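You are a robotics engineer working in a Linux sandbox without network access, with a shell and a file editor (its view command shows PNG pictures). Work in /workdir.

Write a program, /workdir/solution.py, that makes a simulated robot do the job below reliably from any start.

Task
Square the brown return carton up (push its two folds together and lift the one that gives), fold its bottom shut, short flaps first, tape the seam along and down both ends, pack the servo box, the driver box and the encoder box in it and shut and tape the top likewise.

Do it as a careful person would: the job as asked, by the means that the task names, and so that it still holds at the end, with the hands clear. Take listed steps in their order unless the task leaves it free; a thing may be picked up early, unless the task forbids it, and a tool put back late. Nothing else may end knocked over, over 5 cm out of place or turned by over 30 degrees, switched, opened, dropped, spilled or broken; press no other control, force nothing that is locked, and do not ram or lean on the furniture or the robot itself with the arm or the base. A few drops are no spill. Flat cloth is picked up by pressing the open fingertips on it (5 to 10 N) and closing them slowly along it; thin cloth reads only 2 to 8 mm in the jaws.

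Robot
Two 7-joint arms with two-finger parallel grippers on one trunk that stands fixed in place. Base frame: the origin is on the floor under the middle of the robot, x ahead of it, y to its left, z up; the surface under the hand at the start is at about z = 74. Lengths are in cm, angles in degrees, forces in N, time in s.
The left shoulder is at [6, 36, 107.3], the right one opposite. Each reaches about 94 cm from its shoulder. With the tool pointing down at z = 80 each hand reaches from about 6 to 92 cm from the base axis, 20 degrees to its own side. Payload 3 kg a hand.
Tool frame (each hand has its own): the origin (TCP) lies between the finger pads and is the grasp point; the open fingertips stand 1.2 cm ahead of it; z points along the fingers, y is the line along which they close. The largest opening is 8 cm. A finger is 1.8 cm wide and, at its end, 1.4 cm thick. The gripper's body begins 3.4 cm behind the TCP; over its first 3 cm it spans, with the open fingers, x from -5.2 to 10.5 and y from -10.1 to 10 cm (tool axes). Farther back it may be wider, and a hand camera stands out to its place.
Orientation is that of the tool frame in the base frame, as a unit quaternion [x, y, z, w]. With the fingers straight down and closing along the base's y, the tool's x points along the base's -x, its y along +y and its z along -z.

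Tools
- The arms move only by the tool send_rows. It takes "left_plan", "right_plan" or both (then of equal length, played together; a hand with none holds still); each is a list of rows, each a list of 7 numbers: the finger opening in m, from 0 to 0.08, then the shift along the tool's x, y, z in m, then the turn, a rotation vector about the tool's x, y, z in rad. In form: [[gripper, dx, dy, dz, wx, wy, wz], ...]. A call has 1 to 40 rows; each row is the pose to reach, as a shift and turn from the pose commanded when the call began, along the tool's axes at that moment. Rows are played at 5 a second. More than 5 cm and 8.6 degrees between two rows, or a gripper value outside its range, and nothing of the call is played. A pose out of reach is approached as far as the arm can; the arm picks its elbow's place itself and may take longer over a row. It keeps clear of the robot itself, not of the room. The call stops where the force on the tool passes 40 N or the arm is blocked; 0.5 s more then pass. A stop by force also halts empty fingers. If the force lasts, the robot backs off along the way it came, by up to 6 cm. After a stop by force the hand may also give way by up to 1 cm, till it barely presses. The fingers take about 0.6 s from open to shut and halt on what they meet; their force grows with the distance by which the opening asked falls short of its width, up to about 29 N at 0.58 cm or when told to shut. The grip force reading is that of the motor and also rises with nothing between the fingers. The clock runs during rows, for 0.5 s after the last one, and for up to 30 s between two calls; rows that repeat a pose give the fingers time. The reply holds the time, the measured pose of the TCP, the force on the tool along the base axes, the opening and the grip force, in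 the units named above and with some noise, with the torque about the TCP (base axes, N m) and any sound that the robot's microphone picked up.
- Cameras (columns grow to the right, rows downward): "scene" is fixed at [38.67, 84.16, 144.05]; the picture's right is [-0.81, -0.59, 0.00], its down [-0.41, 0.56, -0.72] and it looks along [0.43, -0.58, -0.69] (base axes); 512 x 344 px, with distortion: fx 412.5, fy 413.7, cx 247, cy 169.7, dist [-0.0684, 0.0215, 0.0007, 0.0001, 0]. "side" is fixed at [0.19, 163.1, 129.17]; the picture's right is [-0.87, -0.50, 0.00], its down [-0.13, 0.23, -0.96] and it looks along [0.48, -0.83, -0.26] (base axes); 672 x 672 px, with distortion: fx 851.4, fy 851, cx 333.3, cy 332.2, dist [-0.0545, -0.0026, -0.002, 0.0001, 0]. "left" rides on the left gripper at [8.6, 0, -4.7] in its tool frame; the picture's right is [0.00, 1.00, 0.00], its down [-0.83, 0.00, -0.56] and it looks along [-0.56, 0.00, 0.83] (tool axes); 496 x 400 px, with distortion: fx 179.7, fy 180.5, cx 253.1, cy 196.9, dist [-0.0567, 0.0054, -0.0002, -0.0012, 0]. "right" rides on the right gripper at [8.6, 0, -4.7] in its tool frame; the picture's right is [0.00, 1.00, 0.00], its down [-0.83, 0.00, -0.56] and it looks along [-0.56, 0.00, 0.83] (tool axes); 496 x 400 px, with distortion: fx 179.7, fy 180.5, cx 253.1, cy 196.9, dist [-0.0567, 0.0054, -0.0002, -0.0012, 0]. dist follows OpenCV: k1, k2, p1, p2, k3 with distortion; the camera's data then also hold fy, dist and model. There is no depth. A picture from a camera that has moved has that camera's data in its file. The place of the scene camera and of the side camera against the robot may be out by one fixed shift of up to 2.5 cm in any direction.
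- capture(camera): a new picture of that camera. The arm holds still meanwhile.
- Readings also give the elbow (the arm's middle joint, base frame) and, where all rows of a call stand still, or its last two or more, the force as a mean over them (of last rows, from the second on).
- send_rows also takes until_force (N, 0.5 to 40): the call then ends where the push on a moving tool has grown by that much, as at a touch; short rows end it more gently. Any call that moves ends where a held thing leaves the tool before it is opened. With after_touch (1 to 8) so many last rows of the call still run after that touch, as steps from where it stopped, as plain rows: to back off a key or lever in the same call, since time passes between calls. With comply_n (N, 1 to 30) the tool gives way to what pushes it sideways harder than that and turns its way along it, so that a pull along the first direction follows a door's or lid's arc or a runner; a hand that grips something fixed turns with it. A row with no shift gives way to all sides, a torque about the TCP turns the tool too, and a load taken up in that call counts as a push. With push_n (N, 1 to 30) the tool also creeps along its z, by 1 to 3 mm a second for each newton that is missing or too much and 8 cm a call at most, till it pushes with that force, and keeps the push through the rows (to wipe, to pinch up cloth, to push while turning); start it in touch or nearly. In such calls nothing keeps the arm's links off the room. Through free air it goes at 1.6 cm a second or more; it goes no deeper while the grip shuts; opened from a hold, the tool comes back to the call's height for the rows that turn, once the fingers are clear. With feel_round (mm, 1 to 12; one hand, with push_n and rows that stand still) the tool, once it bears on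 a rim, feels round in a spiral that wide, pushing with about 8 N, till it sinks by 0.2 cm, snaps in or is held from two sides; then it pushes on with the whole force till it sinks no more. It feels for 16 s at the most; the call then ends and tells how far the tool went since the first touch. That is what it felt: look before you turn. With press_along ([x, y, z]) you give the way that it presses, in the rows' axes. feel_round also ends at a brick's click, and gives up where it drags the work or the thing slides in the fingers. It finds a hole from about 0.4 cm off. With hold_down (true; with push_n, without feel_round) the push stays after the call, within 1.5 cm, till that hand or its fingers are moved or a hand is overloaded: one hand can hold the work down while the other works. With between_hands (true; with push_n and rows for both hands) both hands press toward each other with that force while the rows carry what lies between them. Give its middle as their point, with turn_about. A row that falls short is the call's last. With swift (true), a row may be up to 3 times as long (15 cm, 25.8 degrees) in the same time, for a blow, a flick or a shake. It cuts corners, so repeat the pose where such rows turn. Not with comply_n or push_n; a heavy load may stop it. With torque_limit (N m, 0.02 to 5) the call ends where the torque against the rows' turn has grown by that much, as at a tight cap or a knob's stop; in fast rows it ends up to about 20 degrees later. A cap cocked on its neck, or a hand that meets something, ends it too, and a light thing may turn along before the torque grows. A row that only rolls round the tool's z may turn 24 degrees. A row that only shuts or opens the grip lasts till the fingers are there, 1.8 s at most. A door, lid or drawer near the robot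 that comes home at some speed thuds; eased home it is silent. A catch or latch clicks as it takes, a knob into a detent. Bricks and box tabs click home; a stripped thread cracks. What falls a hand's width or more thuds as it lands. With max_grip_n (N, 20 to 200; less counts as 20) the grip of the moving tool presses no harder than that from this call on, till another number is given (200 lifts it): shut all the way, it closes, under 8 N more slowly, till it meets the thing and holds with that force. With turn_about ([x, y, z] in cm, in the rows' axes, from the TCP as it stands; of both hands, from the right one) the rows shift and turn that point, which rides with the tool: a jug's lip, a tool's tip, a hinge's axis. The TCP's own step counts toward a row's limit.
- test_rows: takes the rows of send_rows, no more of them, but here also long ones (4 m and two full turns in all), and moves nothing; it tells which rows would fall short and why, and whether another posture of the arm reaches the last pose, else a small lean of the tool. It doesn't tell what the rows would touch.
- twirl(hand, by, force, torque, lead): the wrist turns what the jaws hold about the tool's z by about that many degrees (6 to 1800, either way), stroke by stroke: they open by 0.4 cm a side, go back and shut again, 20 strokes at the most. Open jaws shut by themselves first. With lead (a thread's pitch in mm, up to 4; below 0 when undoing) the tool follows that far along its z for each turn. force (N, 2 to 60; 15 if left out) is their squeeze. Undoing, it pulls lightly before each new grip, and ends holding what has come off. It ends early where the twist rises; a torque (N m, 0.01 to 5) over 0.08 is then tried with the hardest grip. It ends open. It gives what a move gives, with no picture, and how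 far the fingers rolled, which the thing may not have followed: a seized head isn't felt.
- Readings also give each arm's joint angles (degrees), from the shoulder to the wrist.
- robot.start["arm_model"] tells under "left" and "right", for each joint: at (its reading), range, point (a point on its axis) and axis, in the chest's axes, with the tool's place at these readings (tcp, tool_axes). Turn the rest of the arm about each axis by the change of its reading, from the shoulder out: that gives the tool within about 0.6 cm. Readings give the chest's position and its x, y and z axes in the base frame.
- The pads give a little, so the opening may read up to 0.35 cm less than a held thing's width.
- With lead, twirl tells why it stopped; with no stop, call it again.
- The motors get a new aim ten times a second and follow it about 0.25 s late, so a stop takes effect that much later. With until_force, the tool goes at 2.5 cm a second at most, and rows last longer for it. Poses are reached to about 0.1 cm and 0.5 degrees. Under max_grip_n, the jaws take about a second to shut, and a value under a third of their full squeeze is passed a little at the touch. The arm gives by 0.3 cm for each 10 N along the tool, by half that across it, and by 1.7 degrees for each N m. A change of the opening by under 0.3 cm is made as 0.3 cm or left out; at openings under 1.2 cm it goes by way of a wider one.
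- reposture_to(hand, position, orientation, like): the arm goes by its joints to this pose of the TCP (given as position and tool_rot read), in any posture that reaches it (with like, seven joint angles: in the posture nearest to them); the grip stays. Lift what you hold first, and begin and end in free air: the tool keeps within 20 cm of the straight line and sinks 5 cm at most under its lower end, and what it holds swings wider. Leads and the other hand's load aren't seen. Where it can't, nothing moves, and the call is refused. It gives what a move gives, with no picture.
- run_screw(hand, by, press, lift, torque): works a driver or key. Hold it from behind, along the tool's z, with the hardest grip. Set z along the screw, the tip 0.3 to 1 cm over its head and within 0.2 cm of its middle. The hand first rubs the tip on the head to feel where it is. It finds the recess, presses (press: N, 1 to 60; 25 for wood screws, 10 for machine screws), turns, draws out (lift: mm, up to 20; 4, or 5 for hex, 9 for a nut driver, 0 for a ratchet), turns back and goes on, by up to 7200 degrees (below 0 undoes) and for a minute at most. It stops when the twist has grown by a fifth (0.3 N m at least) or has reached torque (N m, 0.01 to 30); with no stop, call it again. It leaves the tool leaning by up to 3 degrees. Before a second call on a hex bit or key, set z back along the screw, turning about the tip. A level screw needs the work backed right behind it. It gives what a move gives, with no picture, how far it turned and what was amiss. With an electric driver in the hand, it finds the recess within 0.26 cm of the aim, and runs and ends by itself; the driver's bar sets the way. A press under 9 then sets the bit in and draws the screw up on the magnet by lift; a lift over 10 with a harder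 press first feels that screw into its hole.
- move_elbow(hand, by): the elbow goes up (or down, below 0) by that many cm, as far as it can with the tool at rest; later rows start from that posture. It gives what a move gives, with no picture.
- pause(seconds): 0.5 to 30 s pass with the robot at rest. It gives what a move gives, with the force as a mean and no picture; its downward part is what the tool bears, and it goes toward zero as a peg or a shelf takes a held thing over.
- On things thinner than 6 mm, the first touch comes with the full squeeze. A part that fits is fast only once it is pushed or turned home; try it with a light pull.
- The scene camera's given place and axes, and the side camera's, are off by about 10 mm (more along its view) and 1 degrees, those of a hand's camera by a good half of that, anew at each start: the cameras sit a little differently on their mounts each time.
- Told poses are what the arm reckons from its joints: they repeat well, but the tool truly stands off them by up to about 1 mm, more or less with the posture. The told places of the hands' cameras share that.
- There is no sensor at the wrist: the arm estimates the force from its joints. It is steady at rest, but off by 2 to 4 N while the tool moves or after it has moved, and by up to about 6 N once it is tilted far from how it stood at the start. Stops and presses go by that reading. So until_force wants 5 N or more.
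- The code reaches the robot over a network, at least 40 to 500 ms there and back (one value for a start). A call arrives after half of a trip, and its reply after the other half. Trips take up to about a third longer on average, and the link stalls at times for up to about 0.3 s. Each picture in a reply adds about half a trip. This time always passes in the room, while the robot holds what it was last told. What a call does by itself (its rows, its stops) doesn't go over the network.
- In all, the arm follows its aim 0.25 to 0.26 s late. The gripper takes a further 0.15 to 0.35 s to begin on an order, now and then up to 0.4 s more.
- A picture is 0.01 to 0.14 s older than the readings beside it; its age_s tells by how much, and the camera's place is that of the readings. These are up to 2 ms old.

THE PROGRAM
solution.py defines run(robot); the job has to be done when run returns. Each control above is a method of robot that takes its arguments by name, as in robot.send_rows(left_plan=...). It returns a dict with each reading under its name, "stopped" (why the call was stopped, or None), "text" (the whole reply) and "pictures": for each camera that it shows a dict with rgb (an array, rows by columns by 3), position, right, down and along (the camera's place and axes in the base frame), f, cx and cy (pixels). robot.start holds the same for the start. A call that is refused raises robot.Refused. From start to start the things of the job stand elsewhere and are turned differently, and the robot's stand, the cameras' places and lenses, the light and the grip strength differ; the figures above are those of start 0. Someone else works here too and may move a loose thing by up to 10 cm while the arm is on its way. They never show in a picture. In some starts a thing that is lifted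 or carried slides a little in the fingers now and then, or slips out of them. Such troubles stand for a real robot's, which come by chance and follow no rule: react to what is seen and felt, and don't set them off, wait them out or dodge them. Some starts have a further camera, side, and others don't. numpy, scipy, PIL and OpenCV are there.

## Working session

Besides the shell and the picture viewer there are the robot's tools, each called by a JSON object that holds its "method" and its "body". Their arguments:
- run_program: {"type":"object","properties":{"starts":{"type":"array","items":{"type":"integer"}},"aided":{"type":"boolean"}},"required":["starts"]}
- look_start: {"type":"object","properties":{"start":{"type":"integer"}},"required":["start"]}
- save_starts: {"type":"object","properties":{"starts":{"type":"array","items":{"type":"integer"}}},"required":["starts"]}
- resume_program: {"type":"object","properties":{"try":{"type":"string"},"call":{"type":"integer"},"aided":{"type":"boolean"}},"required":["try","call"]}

Start 0 reads:
time: 0.0
left_position: [39.22, 39.66, 107.23]
left_tool_rot: [0.0, 1.0, 0.0, 0.001]
left_force: [0.0, 0.0, 0.0]
left_moment: [0.0, 0.0, 0.0]
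left_opening: 8.01
left_grasp_force: 0.1
left_joint angles: [-8.5, -39.3, 2.0, 154.7, 1.4, 64.5, -7.6]
left_elbow: [-7.4, 33.72, 136.98]
right_position: [62.2, 2.87, 106.01]
right_tool_rot: [0.0, 1.0, 0.0, 0.0]
right_force: [0.0, 0.0, 0.0]
right_moment: [0.0, 0.0, 0.0]
right_opening: 8.01
right_grasp_force: 0.1
right_joint angles: [31.0, 24.7, 4.6, 86.0, -2.0, 69.4, 35.8]
right_elbow: [23.41, -24.79, 132.58]
chest position: [-0.01, -0.01, 107.3]
chest axes: [[1.0, 0.0, 0.0], [0.0, 1.0, 0.0], [0.0, 0.0, 1.0]]
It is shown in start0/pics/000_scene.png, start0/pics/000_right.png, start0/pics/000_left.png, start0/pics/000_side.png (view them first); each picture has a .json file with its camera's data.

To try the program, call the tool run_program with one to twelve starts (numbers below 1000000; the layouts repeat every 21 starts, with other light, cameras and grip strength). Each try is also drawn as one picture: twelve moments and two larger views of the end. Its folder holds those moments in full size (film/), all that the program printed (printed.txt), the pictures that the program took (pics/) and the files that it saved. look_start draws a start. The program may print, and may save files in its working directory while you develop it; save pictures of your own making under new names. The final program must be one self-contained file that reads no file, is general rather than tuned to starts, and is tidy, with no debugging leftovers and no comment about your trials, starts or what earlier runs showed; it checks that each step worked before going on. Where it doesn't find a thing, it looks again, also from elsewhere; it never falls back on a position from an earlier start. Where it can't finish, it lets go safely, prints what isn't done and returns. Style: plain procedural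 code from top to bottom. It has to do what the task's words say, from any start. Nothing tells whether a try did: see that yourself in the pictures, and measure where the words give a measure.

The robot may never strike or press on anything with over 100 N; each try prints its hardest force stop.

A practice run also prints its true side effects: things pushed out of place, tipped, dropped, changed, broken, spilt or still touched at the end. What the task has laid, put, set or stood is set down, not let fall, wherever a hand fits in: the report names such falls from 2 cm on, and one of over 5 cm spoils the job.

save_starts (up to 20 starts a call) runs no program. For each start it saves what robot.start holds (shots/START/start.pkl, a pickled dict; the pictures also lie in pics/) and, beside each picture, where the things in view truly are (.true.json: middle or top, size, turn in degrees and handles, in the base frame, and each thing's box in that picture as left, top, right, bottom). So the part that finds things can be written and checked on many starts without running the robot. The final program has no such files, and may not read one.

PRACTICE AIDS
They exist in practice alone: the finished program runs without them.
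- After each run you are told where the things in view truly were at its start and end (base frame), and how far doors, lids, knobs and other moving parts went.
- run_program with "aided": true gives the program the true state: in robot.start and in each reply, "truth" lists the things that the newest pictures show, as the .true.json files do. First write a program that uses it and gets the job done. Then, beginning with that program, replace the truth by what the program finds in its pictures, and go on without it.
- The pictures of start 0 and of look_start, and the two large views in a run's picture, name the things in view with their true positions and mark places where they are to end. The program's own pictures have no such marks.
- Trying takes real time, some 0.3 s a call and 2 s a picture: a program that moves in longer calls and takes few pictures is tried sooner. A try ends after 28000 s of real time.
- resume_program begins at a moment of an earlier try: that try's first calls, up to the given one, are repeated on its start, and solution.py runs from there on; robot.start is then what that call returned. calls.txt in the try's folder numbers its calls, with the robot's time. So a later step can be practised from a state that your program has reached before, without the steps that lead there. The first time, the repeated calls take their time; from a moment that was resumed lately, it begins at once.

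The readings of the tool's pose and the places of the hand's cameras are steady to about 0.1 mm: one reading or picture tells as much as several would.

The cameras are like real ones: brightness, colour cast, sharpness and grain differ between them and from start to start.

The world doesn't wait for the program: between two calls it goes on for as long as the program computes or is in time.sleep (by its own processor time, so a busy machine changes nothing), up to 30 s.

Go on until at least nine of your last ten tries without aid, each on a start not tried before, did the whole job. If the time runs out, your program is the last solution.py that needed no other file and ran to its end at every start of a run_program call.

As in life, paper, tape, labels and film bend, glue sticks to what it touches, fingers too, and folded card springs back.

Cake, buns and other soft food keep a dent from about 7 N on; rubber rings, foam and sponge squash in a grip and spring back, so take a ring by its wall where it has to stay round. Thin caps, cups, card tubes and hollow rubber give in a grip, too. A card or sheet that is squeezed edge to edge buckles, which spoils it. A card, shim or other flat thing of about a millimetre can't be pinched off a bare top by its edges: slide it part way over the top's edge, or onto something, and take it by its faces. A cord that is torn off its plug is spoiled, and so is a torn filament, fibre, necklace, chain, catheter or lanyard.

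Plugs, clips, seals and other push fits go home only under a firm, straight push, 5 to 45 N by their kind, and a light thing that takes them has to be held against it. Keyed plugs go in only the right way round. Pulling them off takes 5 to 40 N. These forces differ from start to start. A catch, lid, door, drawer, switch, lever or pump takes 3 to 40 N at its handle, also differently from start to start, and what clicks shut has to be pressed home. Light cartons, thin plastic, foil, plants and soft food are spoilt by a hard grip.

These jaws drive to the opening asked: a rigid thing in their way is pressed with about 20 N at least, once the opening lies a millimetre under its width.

```bash
cd /workdir; ls -laR . | head -60; for f in start0/pics/*.json; do echo $f; cat $f; echo; done; nproc; free -g; python3 -c "import cv2, scipy, numpy; print(cv2.__version__, scipy.__version__, numpy.__version__)"
```

```text
.:
total 16
drwxr-xr-x  4 agent agent 4096 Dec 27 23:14 .
drwxr-xr-x 22 root  root  4096 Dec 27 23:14 ..
drwxr-xr-x  2 agent agent 4096 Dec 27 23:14 pics
drwxr-xr-x  3 agent agent 4096 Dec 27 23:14 start0

./pics:
total 8
drwxr-xr-x 2 agent agent 4096 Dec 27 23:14 .
drwxr-xr-x 4 agent agent 4096 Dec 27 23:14 ..

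./start0:
total 12
drwxr-xr-x 3 agent agent 4096 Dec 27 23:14 .
drwxr-xr-x 4 agent agent 4096 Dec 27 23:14 ..
drwxr-xr-x 2 agent agent 4096 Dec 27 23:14 pics

./start0/pics:
total 1428
drwxr-xr-x 2 agent agent   4096 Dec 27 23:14 .
drwxr-xr-x 3 agent agent   4096 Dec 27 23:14 ..
-rw-r--r-- 1 agent agent    274 Jan  1  1970 000_left.json
-rw-r--r-- 1 agent agent 220770 Jan  1  1970 000_left.png
-rw-r--r-- 1 agent agent    269 Jan  1  1970 000_right.json
-rw-r--r-- 1 agent agent 273939 Jan  1  1970 000_right.png
-rw-r--r-- 1 agent agent    274 Jan  1  1970 000_scene.json
-rw-r--r-- 1 agent agent 242353 Jan  1  1970 000_scene.png
-rw-r--r-- 1 agent agent    275 Jan  1  1970 000_side.json
-rw-r--r-- 1 agent agent 695003 Jan  1  1970 000_side.png
start0/pics/000_left.json
{"position": [30.68, 39.62, 111.94], "right": [0.0013, 1.0, -0.0002], "down": [0.8263, -0.001, 0.5634], "along": [0.5634, -0.0009, -0.8263], "f": 179.7, "cx": 253.1, "cy": 196.9, "fy": 180.5, "dist": [-0.0567, 0.0054, -0.0002, -0.0012, 0], "model": "radial", "age_s": 0.028}
start0/pics/000_right.json
{"position": [53.52, 2.83, 110.77], "right": [0.0005, 1.0, -0.0], "down": [0.8271, -0.0004, 0.562], "along": [0.562, -0.0002, -0.8271], "f": 179.7, "cx": 253.1, "cy": 196.9, "fy": 180.5, "dist": [-0.0567, 0.0054, -0.0002, -0.0012, 0], "model": "radial", "age_s": 0.034}
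start0/pics/000_scene.json
{"position": [38.67, 84.16, 144.05], "right": [-0.8066, -0.5911, 0.0], "down": [-0.4098, 0.5592, -0.7207], "along": [0.426, -0.5813, -0.6933], "f": 412.5, "cx": 247.0, "cy": 169.7, "fy": 413.7, "dist": [-0.0684, 0.0215, 0.0007, 0.0001, 0], "model": "radial", "age_s": 0.036}
start0/pics/000_side.json
{"position": [0.19, 163.1, 129.17], "right": [-0.8653, -0.5013, 0.0], "down": [-0.1324, 0.2286, -0.9645], "along": [0.4835, -0.8345, -0.2642], "f": 851.4, "cx": 333.3, "cy": 332.2, "fy": 851.0, "dist": [-0.0545, -0.0026, -0.002, 0.0001, 0], "model": "radial", "age_s": 0.029}
2
               total        used        free      shared  buff/cache   available
Mem:               3           0           3           0           0           3
Swap:              0           0           0
4.12.0 1.16.1 2.3.5
```

View /workdir/start0/pics/000_scene.png

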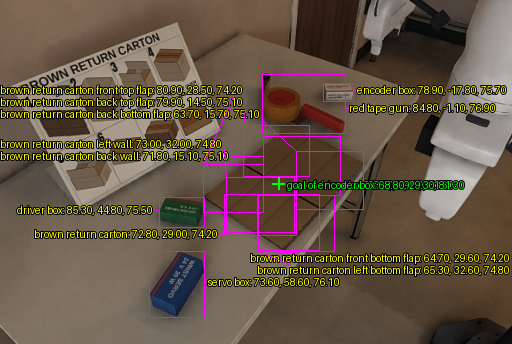

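View /workdir/start0/pics/000_right.png

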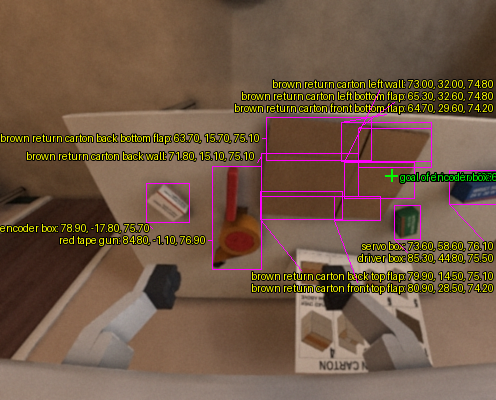

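View /workdir/start0/pics/000_left.png

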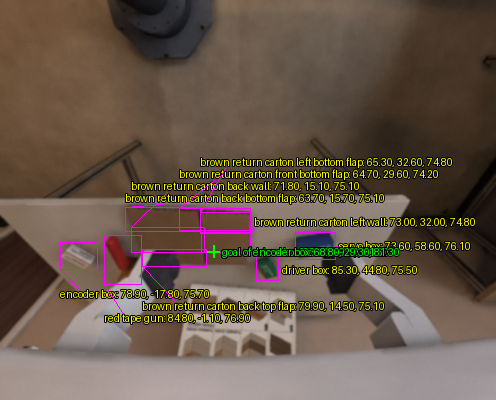

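View /workdir/start0/pics/000_side.png

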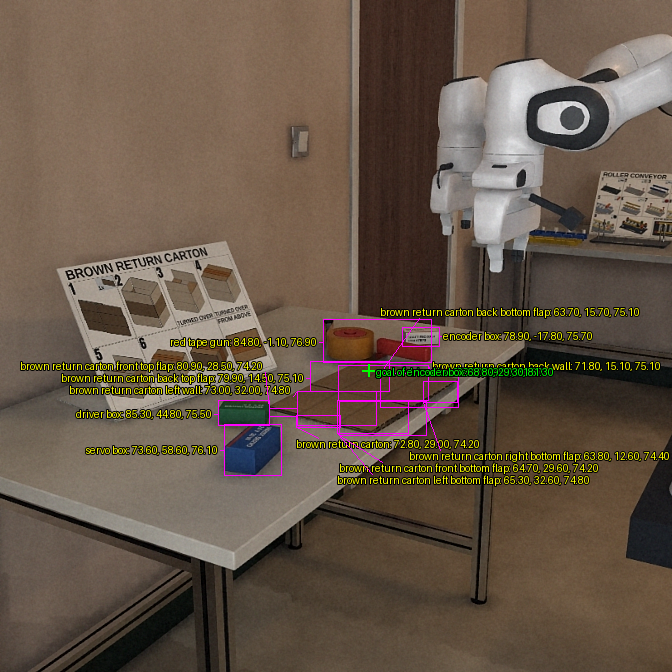

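{"method": "save_starts", "body": {"starts": [0,1,2,3,4,5,6,7,8,9,10,11,12,13,14,15,16,17,18,19]}}

```text
shots/0: start.pkl, pics/000_scene.true.json, pics/000_right.true.json, pics/000_left.true.json, pics/000_side.true.json
shots/1: start.pkl, pics/000_scene.true.json, pics/000_right.true.json, pics/000_left.true.json, pics/000_side.true.json
shots/2: start.pkl, pics/000_scene.true.json, pics/000_right.true.json, pics/000_left.true.json, pics/000_side.true.json
shots/3: start.pkl, pics/000_scene.true.json, pics/000_right.true.json, pics/000_left.true.json, pics/000_side.true.json
shots/4: start.pkl, pics/000_scene.true.json, pics/000_right.true.json, pics/000_left.true.json, pics/000_side.true.json
shots/5: start.pkl, pics/000_scene.true.json, pics/000_right.true.json, pics/000_left.true.json, pics/000_side.true.json
shots/6: start.pkl, pics/000_scene.true.json, pics/000_right.true.json, pics/000_left.true.json, pics/000_side.true.json
shots/7: start.pkl, pics/000_scene.true.json, pics/000_right.true.json, pics/000_left.true.json, pics/000_side.true.json
shots/8: start.pkl, pics/000_scene.true.json, pics/000_right.true.json, pics/000_left.true.json, pics/000_side.true.json
shots/9: start.pkl, pics/000_scene.true.json, pics/000_right.true.json, pics/000_left.true.json, pics/000_side.true.json
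shots/10: start.pkl, pics/000_scene.true.json, pics/000_right.true.json, pics/000_left.true.json, pics/000_side.true.json
shots/11: start.pkl, pics/000_scene.true.json, pics/000_right.true.json, pics/000_left.true.json, pics/000_side.true.json
shots/12: start.pkl, pics/000_scene.true.json, pics/000_right.true.json, pics/000_left.true.json, pics/000_side.true.json
shots/13: start.pkl, pics/000_scene.true.json, pics/000_right.true.json, pics/000_left.true.json, pics/000_side.true.json
shots/14: start.pkl, pics/000_scene.true.json, pics/000_right.true.json, pics/000_left.true.json, pics/000_side.true.json
shots/15: start.pkl, pics/000_scene.true.json, pics/000_right.true.json, pics/000_left.true.json, pics/000_side.true.json
shots/16: start.pkl, pics/000_scene.true.json, pics/000_right.true.json, pics/000_left.true.json, pics/000_side.true.json
shots/17: start.pkl, pics/000_scene.true.json, pics/000_right.true.json, pics/000_left.true.json, pics/000_side.true.json
shots/18: start.pkl, pics/000_scene.true.json, pics/000_right.true.json, pics/000_left.true.json, pics/000_side.true.json
shots/19: start.pkl, pics/000_scene.true.json, pics/000_right.true.json, pics/000_left.true.json, pics/000_side.true.json
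```

{"method": "save_starts", "body": {"starts": [20]}}

```text
shots/20: start.pkl, pics/000_scene.true.json, pics/000_right.true.json, pics/000_left.true.json, pics/000_side.true.json
```

```bash
cd /workdir; ls shots/0 shots/0/pics; python3 -c "
import pickle,json
s=pickle.load(open('shots/0/start.pkl','rb'))
for k,v in s.items():
    if k!='pictures': print(k, ':', v)
print({k:list(v.keys()) for k,v in s['pictures'].items()})
"; cat shots/0/pics/000_scene.true.json
```

```text
shots/0:
pics
start.pkl

shots/0/pics:
000_left.json
000_left.png
000_left.true.json
000_right.json
000_right.png
000_right.true.json
000_scene.json
000_scene.png
000_scene.true.json
000_side.json
000_side.png
000_side.true.json
stopped : None
text : time: 0.0
left_position: [39.22, 39.66, 107.23]
left_tool_rot: [0.0, 1.0, 0.0, 0.001]
left_force: [0.0, 0.0, 0.0]
left_moment: [0.0, 0.0, 0.0]
left_opening: 8.01
left_grasp_force: 0.1
left_joint angles: [-8.5, -39.3, 2.0, 154.7, 1.4, 64.5, -7.6]
left_elbow: [-7.4, 33.72, 136.98]
right_position: [62.2, 2.87, 106.01]
right_tool_rot: [0.0, 1.0, 0.0, 0.0]
right_force: [0.0, 0.0, 0.0]
right_moment: [0.0, 0.0, 0.0]
right_opening: 8.01
right_grasp_force: 0.1
right_joint angles: [31.0, 24.7, 4.6, 86.0, -2.0, 69.4, 35.8]
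right_elbow: [23.41, -24.79, 132.58]
chest position: [-0.01, -0.01, 107.3]
chest axes: [[1.0, 0.0, 0.0], [0.0, 1.0, 0.0], [0.0, 0.0, 1.0]]
time : 0.0
left_position : [39.22, 39.66, 107.23]
left_tool_rot : [0.0, 1.0, 0.0, 0.001]
left_force : [0.0, 0.0, 0.0]
left_moment : [0.0, 0.0, 0.0]
left_opening : 8.01
left_grasp_force : 0.1
left_joint angles : [-8.5, -39.3, 2.0, 154.7, 1.4, 64.5, -7.6]
left_elbow : [-7.4, 33.72, 136.98]
right_position : [62.2, 2.87, 106.01]
right_tool_rot : [0.0, 1.0, 0.0, 0.0]
right_force : [0.0, 0.0, 0.0]
right_moment : [0.0, 0.0, 0.0]
right_opening : 8.01
right_grasp_force : 0.1
right_joint angles : [31.0, 24.7, 4.6, 86.0, -2.0, 69.4, 35.8]
right_elbow : [23.41, -24.79, 132.58]
chest position : [-0.01, -0.01, 107.3]
chest axes : [[1.0, 0.0, 0.0], [0.0, 1.0, 0.0], [0.0, 0.0, 1.0]]
arm_model : {'left': {'at': [-8.49, -39.26, 2.01, 154.71, 1.44, 64.47, -7.6], 'range': [[-164.0, 164.0], [-99.0, 99.0], [-164.0, 164.0], [6.0, 174.0], [-164.0, 164.0], [-33.0, 179.0], [-209.0, 119.0]], 'point': [[6.0, 36.0, 0.0], [6.0, 36.0, 0.0], [-13.78, 33.05, 24.47], [-7.42, 33.7, 29.68], [30.49, 38.52, 20.63], [30.49, 38.52, 20.63], [39.23, 39.67, 9.94]], 'axis': [[0.0, 0.0, -1.0], [-0.1477, 0.989, 0.0], [0.6259, 0.0935, -0.7743], [-0.1208, 0.9924, 0.0222], [-0.8951, -0.1185, 0.4298], [-0.1316, 0.9913, -0.0006], [-0.0014, 0.0004, 1.0]], 'slides': [False, False, False, False, False, False, False], 'tcp': [39.24, 39.67, -0.06], 'tool_axes': [[-1.0, 0.0007, -0.0014], [0.0007, 1.0, -0.0004], [0.0014, -0.0004, -1.0]]}, 'right': {'at': [30.96, 24.74, 4.58, 86.0, -2.03, 69.35, 35.84], 'range': [[-164.0, 164.0], [-99.0, 99.0], [-164.0, 164.0], [6.0, 174.0], [-164.0, 164.0], [-33.0, 179.0], [-209.0, 119.0]], 'point': [[6.0, -36.0, 0.0], [6.0, -36.0, 0.0], [17.34, -29.2, 28.7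], [23.41, -24.79, 25.26], [55.06, -2.28, 19.42], [55.06, -2.28, 19.42], [62.19, 2.87, 8.72]], 'axis': [[0.0, 0.0, 1.0], [-0.5145, 0.8575, 0.0], [0.3589, 0.2153, 0.9082], [-0.575, 0.8175, 0.0334], [0.7585, 0.548, -0.3528], [-0.5855, 0.8107, 0.0003], [-0.0003, 0.0001, -1.0]], 'slides': [False, False, False, False, False, False, False], 'tcp': [62.19, 2.87, -1.28], 'tool_axes': [[-1.0, -0.0001, 0.0003], [-0.0001, 1.0, 0.0001], [-0.0003, 0.0001, -1.0]]}}
{'scene': ['position', 'right', 'down', 'along', 'f', 'cx', 'cy', 'fy', 'dist', 'model', 'age_s', 'rgb'], 'right': ['position', 'right', 'down', 'along', 'f', 'cx', 'cy', 'fy', 'dist', 'model', 'age_s', 'rgb'], 'left': ['position', 'right', 'down', 'along', 'f', 'cx', 'cy', 'fy', 'dist', 'model', 'age_s', 'rgb'], 'side': ['position', 'right', 'down', 'along', 'f', 'cx', 'cy', 'fy', 'dist', 'model', 'age_s', 'rgb']}
{"time_s": 0.0, "things": [{"name": "brown return carton", "centre": [72.8, 29.0, 74.2], "size": [20.0, 9.1, 0.4], "yaw": -94.0, "tilt": 0, "foot_top_z": [74.0, 74.3], "box": [224, 194, 296, 235]}, {"name": "servo box", "centre": [73.6, 58.6, 76.1], "size": [10.5, 5.2, 4.2], "yaw": 101.0, "tilt": 0, "foot_top_z": [74.0, 78.2], "box": [149, 251, 204, 317]}, {"name": "brown return carton inside", "top": [68.8, 29.3, 81.3], "size": [18.8, 12.8], "yaw": -94.0}, {"name": "driver box", "centre": [85.3, 44.8, 75.5], "size": [8.5, 4.6, 3.0], "yaw": 25.0, "tilt": 0, "foot_top_z": [74.0, 77.0], "box": [159, 197, 204, 227]}, {"name": "encoder box", "centre": [78.9, -17.8, 75.7], "size": [8.0, 5.0, 3.4], "yaw": -143.0, "tilt": 0, "foot_top_z": [74.0, 77.4], "box": [323, 83, 353, 101]}, {"name": "brown return carton right bottom flap", "centre": [63.8, 12.6, 74.4], "handles": [[61.3, 15.0, 74.3]], "moves": "turns", "axis": [0.07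, 1.0, -0.03], "pivot": [67.4, 12.4, 74.4], "now": -0.0, "shut_open": [90.0, 0.0]}, {"name": "brown return carton back bottom flap", "centre": [63.7, 15.7, 75.1], "handles": [[60.7, 12.6, 75.1]], "moves": "turns", "axis": [-0.07, -1.0, 0.0], "pivot": [67.2, 15.4, 75.1], "now": 0.0, "shut_open": [90.0, 0.0], "box": [296, 151, 363, 209]}, {"name": "brown return carton back wall", "centre": [71.8, 15.1, 75.1], "moves": "turns", "axis": [-1.0, 0.07, 0.0], "pivot": [71.1, 5.1, 74.9], "now": 178.0, "shut_open": [90.0, 0.0], "box": [263, 136, 340, 195]}, {"name": "brown return carton back top flap", "centre": [79.9, 14.5, 75.1], "handles": [[82.6, 14.3, 75.1]], "moves": "turns", "axis": [0.07, 1.0, 0.0], "pivot": [76.3, 14.8, 75.1], "now": 0.0, "shut_open": [90.0, 0.0], "box": [243, 125, 309, 176]}, {"name": "red tape gun", "centre": [84.8, -1.1, 76.9], "size": [30.7, 12.5, 5.8], "yaw": -6.0, "tilt": 0, "foot_top_z": [74.0, 79.8], "handles": [[75.3, -1.9, 76.9]], "box": [262, 74, 345, 133]}, {"name": "brown return carton front bottom flap", "centre": [64.7, 29.6, 74.2], "handles": [[62.2, 33.0, 74.2]], "moves": "turns", "axis": [0.07, 1.0, 0.0], "pivot": [68.2, 29.4, 74.2], "now": 0.0, "shut_open": [90.0, 0.0], "box": [258, 195, 334, 251]}, {"name": "brown return carton left bottom flap", "centre": [65.3, 32.6, 74.8], "handles": [[62.4, 30.6, 74.9]], "moves": "turns", "axis": [-0.07, -1.0, 0.03], "pivot": [68.8, 32.3, 74.8], "now": 0.0, "shut_open": [90.0, 0.0], "box": [257, 194, 319, 250]}, {"name": "brown return carton left wall", "centre": [73.0, 32.0, 74.8], "moves": "turns", "axis": [-1.0, 0.07, 0.0], "pivot": [72.5, 25.1, 74.9], "now": 2.0, "shut_open": [90.0, 0.0], "box": [226, 177, 294, 232]}, {"name": "brown return carton front top flap", "centre": [80.9, 28.5, 74.2],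 "handles": [[83.6, 28.3, 74.2]], "moves": "turns", "axis": [-0.07, -1.0, 0.0], "pivot": [77.3, 28.7, 74.2], "now": 0.0, "shut_open": [90.0, 0.0], "box": [203, 164, 263, 212]}]}
```

```bash
cd /workdir; python3 -c "
import pickle,json,glob
for i in range(21):
    s=pickle.load(open(f'shots/{i}/start.pkl','rb'))
    T={}
    for f in glob.glob(f'shots/{i}/pics/*.true.json'):
        for t in json.load(open(f))['things']: T[t['name']]=t
    print(i, s['left_position'], s['right_position'], s['chest position'], list(s['pictures']), s['pictures']['scene']['position'], s['pictures']['scene']['rgb'].shape, s['pictures']['left']['rgb'].shape)
    for n,t in T.items():
        if 'flap' in n or 'wall' in n: continue
        print('    ',n,t.get('centre',t.get('top')),t['size'],t['yaw'],t.get('handles',''))
"

```

```text
0 [39.22, 39.66, 107.23] [62.2, 2.87, 106.01] [-0.01, -0.01, 107.3] ['scene', 'right', 'left', 'side'] [ 38.67  84.16 144.05] (344, 512, 3) (400, 496, 3)
     brown return carton [72.8, 29.0, 74.2] [20.0, 9.1, 0.4] -94.0 
     servo box [73.6, 58.6, 76.1] [10.5, 5.2, 4.2] 101.0 
     brown return carton inside [68.8, 29.3, 81.3] [18.8, 12.8] -94.0 
     driver box [85.3, 44.8, 75.5] [8.5, 4.6, 3.0] 25.0 
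     encoder box [78.9, -17.8, 75.7] [8.0, 5.0, 3.4] -143.0 
     red tape gun [84.8, -1.1, 76.9] [30.7, 12.5, 5.8] -6.0 [[75.3, -1.9, 76.9]]
1 [40.48, 35.65, 106.69] [64.11, 2.21, 107.76] [0.01, -0.0, 107.3] ['scene', 'right', 'left', 'side'] [ 51.03  72.61 164.22] (344, 512, 3) (400, 496, 3)
     brown return carton [70.4, 29.5, 74.2] [20.0, 9.1, 0.4] -63.0 
     servo box [86.6, 49.8, 76.1] [10.5, 5.2, 4.2] -163.0 
     brown return carton inside [66.8, 27.7, 81.3] [18.8, 12.8] -63.0 
     driver box [71.5, 61.8, 75.5] [8.5, 4.6, 3.0] -99.0 
     encoder box [79.6, -26.6, 75.7] [8.0, 5.0, 3.4] -167.0 
     red tape gun [78.5, -5.7, 76.9] [30.7, 12.5, 5.8] -2.0 [[69.1, -7.1, 76.9]]
2 [36.64, 45.58, 107.16] [47.85, 8.27, 104.6] [-0.01, -0.02, 107.29] ['scene', 'right', 'left', 'side'] [ 35.26 135.22 153.64] (344, 512, 3) (400, 496, 3)
     brown return carton [74.2, 39.1, 74.2] [20.0, 9.1, 0.4] -84.0 
     servo box [74.1, 72.5, 76.1] [10.5, 5.2, 4.2] 40.0 
     brown return carton inside [70.3, 38.7, 81.3] [18.8, 12.8] -84.0 
     driver box [78.6, 60.9, 75.5] [8.5, 4.6, 3.0] -18.0 
     encoder box [62.2, -16.1, 75.7] [8.0, 5.0, 3.4] 139.0 
     red tape gun [75.2, 2.4, 76.9] [30.7, 12.5, 5.8] 2.0 [[65.9, 0.4, 76.9]]
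3 [23.31, 74.22, 101.93] [59.0, -4.23, 101.03] [-0.01, 0.0, 107.3] ['scene', 'right', 'left', 'side'] [ 14.4   83.29 164.53] (344, 512, 3) (400, 496, 3)
     brown return carton [76.3, 31.4, 74.2] [20.0, 9.1, 0.4] -100.0 
     servo box [84.7, 63.9, 76.1] [10.5, 5.2, 4.2] -99.0 
     brown return carton inside [72.4, 32.1, 81.3] [18.8, 12.8] -100.0 
     driver box [65.4, 50.8, 75.5] [8.5, 4.6, 3.0] 36.0 
     encoder box [81.5, -23.2, 75.7] [8.0, 5.0, 3.4] -162.0 
     red tape gun [76.4, -4.1, 76.9] [30.7, 12.5, 5.8] 18.0 [[68.1, -8.6, 76.9]]
4 [44.14, 43.68, 102.84] [48.41, 2.95, 103.97] [0.0, 0.0, 107.3] ['scene', 'right', 'left', 'side'] [ 53.03  90.52 132.75] (344, 512, 3) (400, 496, 3)
     brown return carton [66.5, 30.1, 74.2] [20.0, 9.1, 0.4] -84.0 
     servo box [68.6, 54.4, 76.1] [10.5, 5.2, 4.2] 173.0 
     brown return carton inside [62.6, 29.7, 81.3] [18.8, 12.8] -84.0 
     driver box [85.1, 47.5, 75.5] [8.5, 4.6, 3.0] 121.0 
     encoder box [73.4, -17.2, 75.7] [8.0, 5.0, 3.4] -152.0 
     red tape gun [75.8, -3.3, 76.9] [30.7, 12.5, 5.8] -4.0 [[66.4, -4.4, 76.9]]
5 [40.12, 53.85, 97.28] [48.53, -0.81, 107.16] [-0.0, 0.01, 107.29] ['scene', 'right', 'left', 'side'] [ 38.94  29.48 179.49] (344, 512, 3) (400, 496, 3)
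     brown return carton [66.5, 33.2, 74.2] [20.0, 9.1, 0.4] -82.0 
     servo box [66.8, 55.7, 76.1] [10.5, 5.2, 4.2] 105.0 
     brown return carton inside [62.5, 32.7, 81.3] [18.8, 12.8] -82.0 
     driver box [72.5, 69.2, 75.5] [8.5, 4.6, 3.0] 136.0 
     encoder box [76.5, -14.9, 75.7] [8.0, 5.0, 3.4] 79.0 
     red tape gun [72.0, 3.8, 76.9] [30.7, 12.5, 5.8] 1.0 [[62.7, 1.9, 76.9]]
6 [20.81, 75.22, 100.53] [48.25, 5.07, 98.81] [-0.02, 0.0, 107.29] ['scene', 'right', 'left', 'side'] [ 33.29  86.18 171.96] (344, 512, 3) (400, 496, 3)
     brown return carton [73.8, 34.0, 74.2] [20.0, 9.1, 0.4] -99.0 
     servo box [65.6, 67.5, 76.1] [10.5, 5.2, 4.2] 174.0 
     brown return carton inside [69.9, 34.6, 81.3] [18.8, 12.8] -99.0 
     driver box [84.7, 67.3, 75.5] [8.5, 4.6, 3.0] -116.0 
     encoder box [74.3, -18.6, 75.7] [8.0, 5.0, 3.4] 60.0 
     red tape gun [82.2, -1.8, 76.9] [30.7, 12.5, 5.8] 3.0 [[72.9, -4.0, 76.9]]
7 [42.85, 44.97, 100.55] [56.12, -1.79, 100.66] [0.0, -0.0, 107.29] ['scene', 'right', 'left', 'side'] [ 47.72  95.79 137.45] (344, 512, 3) (400, 496, 3)
     brown return carton [73.1, 33.3, 74.2] [20.0, 9.1, 0.4] -113.0 
     servo box [63.8, 52.3, 76.1] [10.5, 5.2, 4.2] 94.0 
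     brown return carton inside [69.5, 34.9, 81.3] [18.8, 12.8] -113.0 
     driver box [78.9, 62.4, 75.5] [8.5, 4.6, 3.0] 155.0 
     encoder box [80.3, -22.4, 75.7] [8.0, 5.0, 3.4] -132.0 
     red tape gun [72.2, -3.5, 76.9] [30.7, 12.5, 5.8] -1.0 [[62.8, -5.2, 76.9]]
8 [23.7, 74.08, 100.94] [57.73, -0.77, 97.71] [0.0, 0.0, 107.29] ['scene', 'right', 'left', 'side'] [ 27.36 104.93 149.51] (344, 512, 3) (400, 496, 3)
     brown return carton [73.6, 28.4, 74.2] [20.0, 9.1, 0.4] -85.0 
     servo box [75.4, 51.1, 76.1] [10.5, 5.2, 4.2] -178.0 
     brown return carton inside [69.6, 28.1, 81.3] [18.8, 12.8] -85.0 
     driver box [82.7, 69.5, 75.5] [8.5, 4.6, 3.0] -10.0 
     encoder box [69.9, -24.6, 75.7] [8.0, 5.0, 3.4] -20.0 
     red tape gun [77.8, -3.0, 76.9] [30.7, 12.5, 5.8] -13.0 [[68.3, -2.6, 76.9]]
9 [19.27, 75.82, 98.5] [60.42, 3.76, 106.8] [-0.0, 0.0, 107.3] ['scene', 'right', 'left', 'side'] [ 13.94 138.84 161.57] (344, 512, 3) (400, 496, 3)
     brown return carton [70.8, 41.8, 74.2] [20.0, 9.1, 0.4] -88.0 
     servo box [69.0, 61.0, 76.1] [10.5, 5.2, 4.2] -105.0 
     brown return carton inside [66.8, 41.6, 81.3] [18.8, 12.8] -88.0 
     driver box [69.5, 71.5, 75.5] [8.5, 4.6, 3.0] 174.0 
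     encoder box [67.8, -16.4, 75.7] [8.0, 5.0, 3.4] -87.0 
     red tape gun [72.3, 4.1, 76.9] [30.7, 12.5, 5.8] -10.0 [[62.7, 4.0, 76.9]]
10 [42.53, 51.99, 104.32] [66.86, -3.96, 106.06] [0.0, 0.0, 107.33] ['scene', 'right', 'left', 'side'] [ 43.54  83.38 154.87] (344, 512, 3) (400, 496, 3)
     brown return carton [65.0, 32.2, 74.2] [20.0, 9.1, 0.4] -67.0 
     servo box [68.6, 51.1, 76.1] [10.5, 5.2, 4.2] -60.0 
     brown return carton inside [61.3, 30.6, 81.3] [18.8, 12.8] -67.0 
     driver box [80.0, 57.3, 75.5] [8.5, 4.6, 3.0] -145.0 
     encoder box [81.4, -21.1, 75.7] [8.0, 5.0, 3.4] -47.0 
     red tape gun [78.8, -2.1, 76.9] [30.7, 12.5, 5.8] 8.0 [[69.8, -5.1, 76.9]]
11 [37.8, 52.05, 100.55] [48.23, 5.33, 104.26] [-0.01, 0.01, 107.29] ['scene', 'right', 'left', 'side'] [ 33.11  86.43 146.22] (344, 512, 3) (400, 496, 3)
     brown return carton [72.3, 36.0, 74.2] [20.0, 9.1, 0.4] -90.0 
     servo box [75.7, 68.7, 76.1] [10.5, 5.2, 4.2] -180.0 
     brown return carton inside [68.3, 36.0, 81.3] [18.8, 12.8] -90.0 
     driver box [67.7, 57.2, 75.5] [8.5, 4.6, 3.0] -73.0 
     encoder box [64.7, -14.8, 75.7] [8.0, 5.0, 3.4] -165.0 
     red tape gun [75.2, 2.4, 76.9] [30.7, 12.5, 5.8] 2.0 [[65.9, 0.4, 76.9]]
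12 [38.68, 50.01, 98.09] [66.89, -1.34, 102.04] [-0.01, -0.01, 107.29] ['scene', 'right', 'left', 'side'] [ 36.89  87.66 132.35] (344, 512, 3) (400, 496, 3)
     brown return carton [70.3, 35.0, 74.2] [20.0, 9.1, 0.4] -80.0 
     servo box [67.3, 52.8, 76.1] [10.5, 5.2, 4.2] -96.0 
     brown return carton inside [66.4, 34.3, 81.3] [18.8, 12.8] -80.0 
     driver box [88.2, 55.9, 75.5] [8.5, 4.6, 3.0] 1.0 
     encoder box [63.0, -19.5, 75.7] [8.0, 5.0, 3.4] -36.0 
     red tape gun [76.9, 0.1, 76.9] [30.7, 12.5, 5.8] 12.0 [[68.1, -3.6, 76.9]]
13 [41.89, 53.97, 98.75] [60.46, 3.4, 97.98] [0.01, 0.01, 107.3] ['scene', 'right', 'left', 'side'] [ 49.07 105.29 141.27] (344, 512, 3) (400, 496, 3)
     brown return carton [72.4, 36.8, 74.2] [20.0, 9.1, 0.4] -90.0 
     servo box [77.0, 56.5, 76.1] [10.5, 5.2, 4.2] 119.0 
     brown return carton inside [68.4, 36.7, 81.3] [18.8, 12.8] -90.0 
     driver box [72.5, 72.7, 75.5] [8.5, 4.6, 3.0] 87.0 
     encoder box [76.8, -21.0, 75.7] [8.0, 5.0, 3.4] -41.0 
     red tape gun [78.9, 4.1, 76.9] [30.7, 12.5, 5.8] 2.0 [[69.6, 2.0, 76.9]]
14 [45.36, 50.9, 104.77] [48.51, 1.78, 107.3] [0.02, 0.01, 107.29] ['scene', 'right', 'left', 'side'] [ 32.49 116.29 166.63] (344, 512, 3) (400, 496, 3)
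     brown return carton [74.4, 26.5, 74.2] [20.0, 9.1, 0.4] -102.0 
     servo box [82.9, 61.6, 76.1] [10.5, 5.2, 4.2] 24.0 
     brown return carton inside [70.5, 27.3, 81.3] [18.8, 12.8] -102.0 
     driver box [77.1, 45.1, 75.5] [8.5, 4.6, 3.0] 27.0 
     encoder box [81.8, -26.1, 75.7] [8.0, 5.0, 3.4] -163.0 
15 [39.29, 51.44, 102.64] [62.06, 0.69, 105.58] [-0.01, 0.01, 107.3] ['scene', 'right', 'left', 'side'] [ 55.04  91.39 141.8 ] (344, 512, 3) (400, 496, 3)
     brown return carton [72.3, 36.0, 74.2] [20.0, 9.1, 0.4] -90.0 
     servo box [62.4, 60.4, 76.1] [10.5, 5.2, 4.2] -167.0 
     brown return carton inside [68.3, 36.0, 81.3] [18.8, 12.8] -90.0 
     driver box [81.2, 57.5, 75.5] [8.5, 4.6, 3.0] 130.0 
     encoder box [63.4, -12.8, 75.7] [8.0, 5.0, 3.4] -80.0 
     red tape gun [75.2, 2.4, 76.9] [30.7, 12.5, 5.8] 2.0 [[65.9, 0.3, 76.9]]
16 [49.24, 40.84, 102.58] [52.48, 3.84, 98.17] [-0.01, 0.01, 107.3] ['scene', 'right', 'left', 'side'] [ 37.13  79.97 131.49] (344, 512, 3) (400, 496, 3)
     brown return carton [75.5, 30.0, 74.2] [20.0, 9.1, 0.4] -121.0 
     servo box [69.2, 50.2, 76.1] [10.5, 5.2, 4.2] -92.0 
     brown return carton inside [72.2, 32.1, 81.3] [18.8, 12.8] -121.0 
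     driver box [85.0, 48.6, 75.5] [8.5, 4.6, 3.0] -164.0 
     encoder box [64.6, -15.6, 75.7] [8.0, 5.0, 3.4] -53.0 
     red tape gun [76.6, 0.0, 76.9] [30.7, 12.5, 5.8] 3.0 [[67.3, -2.1, 76.9]]
17 [36.58, 52.53, 102.31] [60.35, 3.17, 106.5] [0.01, -0.0, 107.31] ['scene', 'right', 'left', 'side'] [ 17.91  91.55 137.19] (344, 512, 3) (400, 496, 3)
     brown return carton [70.8, 38.4, 74.2] [20.0, 9.1, 0.4] -112.0 
     servo box [61.6, 70.7, 76.1] [10.5, 5.2, 4.2] 102.0 
     brown return carton inside [67.1, 39.9, 81.3] [18.8, 12.8] -112.0 
     driver box [83.3, 67.5, 75.5] [8.5, 4.6, 3.0] 32.0 
     encoder box [63.0, -22.4, 75.7] [8.0, 5.0, 3.4] -22.0 
     red tape gun [74.4, 5.4, 76.9] [30.7, 12.5, 5.8] 3.0 [[65.1, 3.2, 76.9]]
18 [48.28, 50.55, 103.76] [48.01, 7.03, 104.0] [0.0, -0.01, 107.29] ['scene', 'right', 'left', 'side'] [ 51.3  -32.24 158.34] (344, 512, 3) (400, 496, 3)
     brown return carton [72.3, 36.0, 74.2] [20.0, 9.1, 0.4] -90.0 
     servo box [71.1, 73.2, 76.1] [10.5, 5.2, 4.2] -125.0 
     brown return carton inside [68.3, 36.0, 81.3] [18.8, 12.8] -90.0 
     driver box [70.1, 57.4, 75.5] [8.5, 4.6, 3.0] 20.0 
     encoder box [64.6, -15.7, 75.7] [8.0, 5.0, 3.4] -48.0 
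     red tape gun [75.2, 2.4, 76.9] [30.7, 12.5, 5.8] 2.0 [[65.9, 0.4, 76.9]]
19 [36.87, 48.98, 104.67] [55.01, 1.23, 104.42] [-0.01, -0.0, 107.29] ['scene', 'right', 'left', 'side'] [ 29.86  89.96 142.92] (344, 512, 3) (400, 496, 3)
     brown return carton [65.7, 34.4, 74.2] [20.0, 9.1, 0.4] -72.0 
     servo box [61.9, 66.1, 76.1] [10.5, 5.2, 4.2] -133.0 
     brown return carton inside [62.0, 33.1, 81.3] [18.8, 12.8] -72.0 
     driver box [83.2, 45.7, 75.5] [8.5, 4.6, 3.0] -131.0 
     encoder box [65.7, -16.8, 75.7] [8.0, 5.0, 3.4] 45.0 
     red tape gun [71.7, 1.5, 76.9] [30.7, 12.5, 5.8] -1.0 [[62.3, -0.1, 76.9]]
20 [46.96, 48.07, 102.6] [40.53, 6.53, 106.91] [0.01, -0.01, 107.31] ['scene', 'right', 'left', 'side'] [ 58.43 -38.57 149.91] (344, 512, 3) (400, 496, 3)
     brown return carton [76.1, 34.1, 74.2] [20.0, 9.1, 0.4] 141.0 
     servo box [76.7, 67.6, 76.1] [10.5, 5.2, 4.2] 133.0 
     brown return carton inside [78.6, 37.2, 81.3] [18.8, 12.8] 141.0 
     driver box [62.9, 64.1, 75.5] [8.5, 4.6, 3.0] -41.0 
     encoder box [61.4, -13.4, 75.7] [8.0, 5.0, 3.4] -143.0 
```

```bash
cd /workdir; mkdir -p view; python3 -c "
from PIL import Image
ims=[Image.open(f'shots/{i}/pics/000_scene.png').convert('RGB') for i in range(21)]
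for k in range(2):
    W=Image.new('RGB',(512*3,344*4))
    for j,im in enumerate(ims[k*12:k*12+12]):
        W.paste(im.resize((512,344)),((j%3)*512,(j//3)*344))
    W.save(f'view/scenes{k}.png')
"

```

```text
(no output)
```

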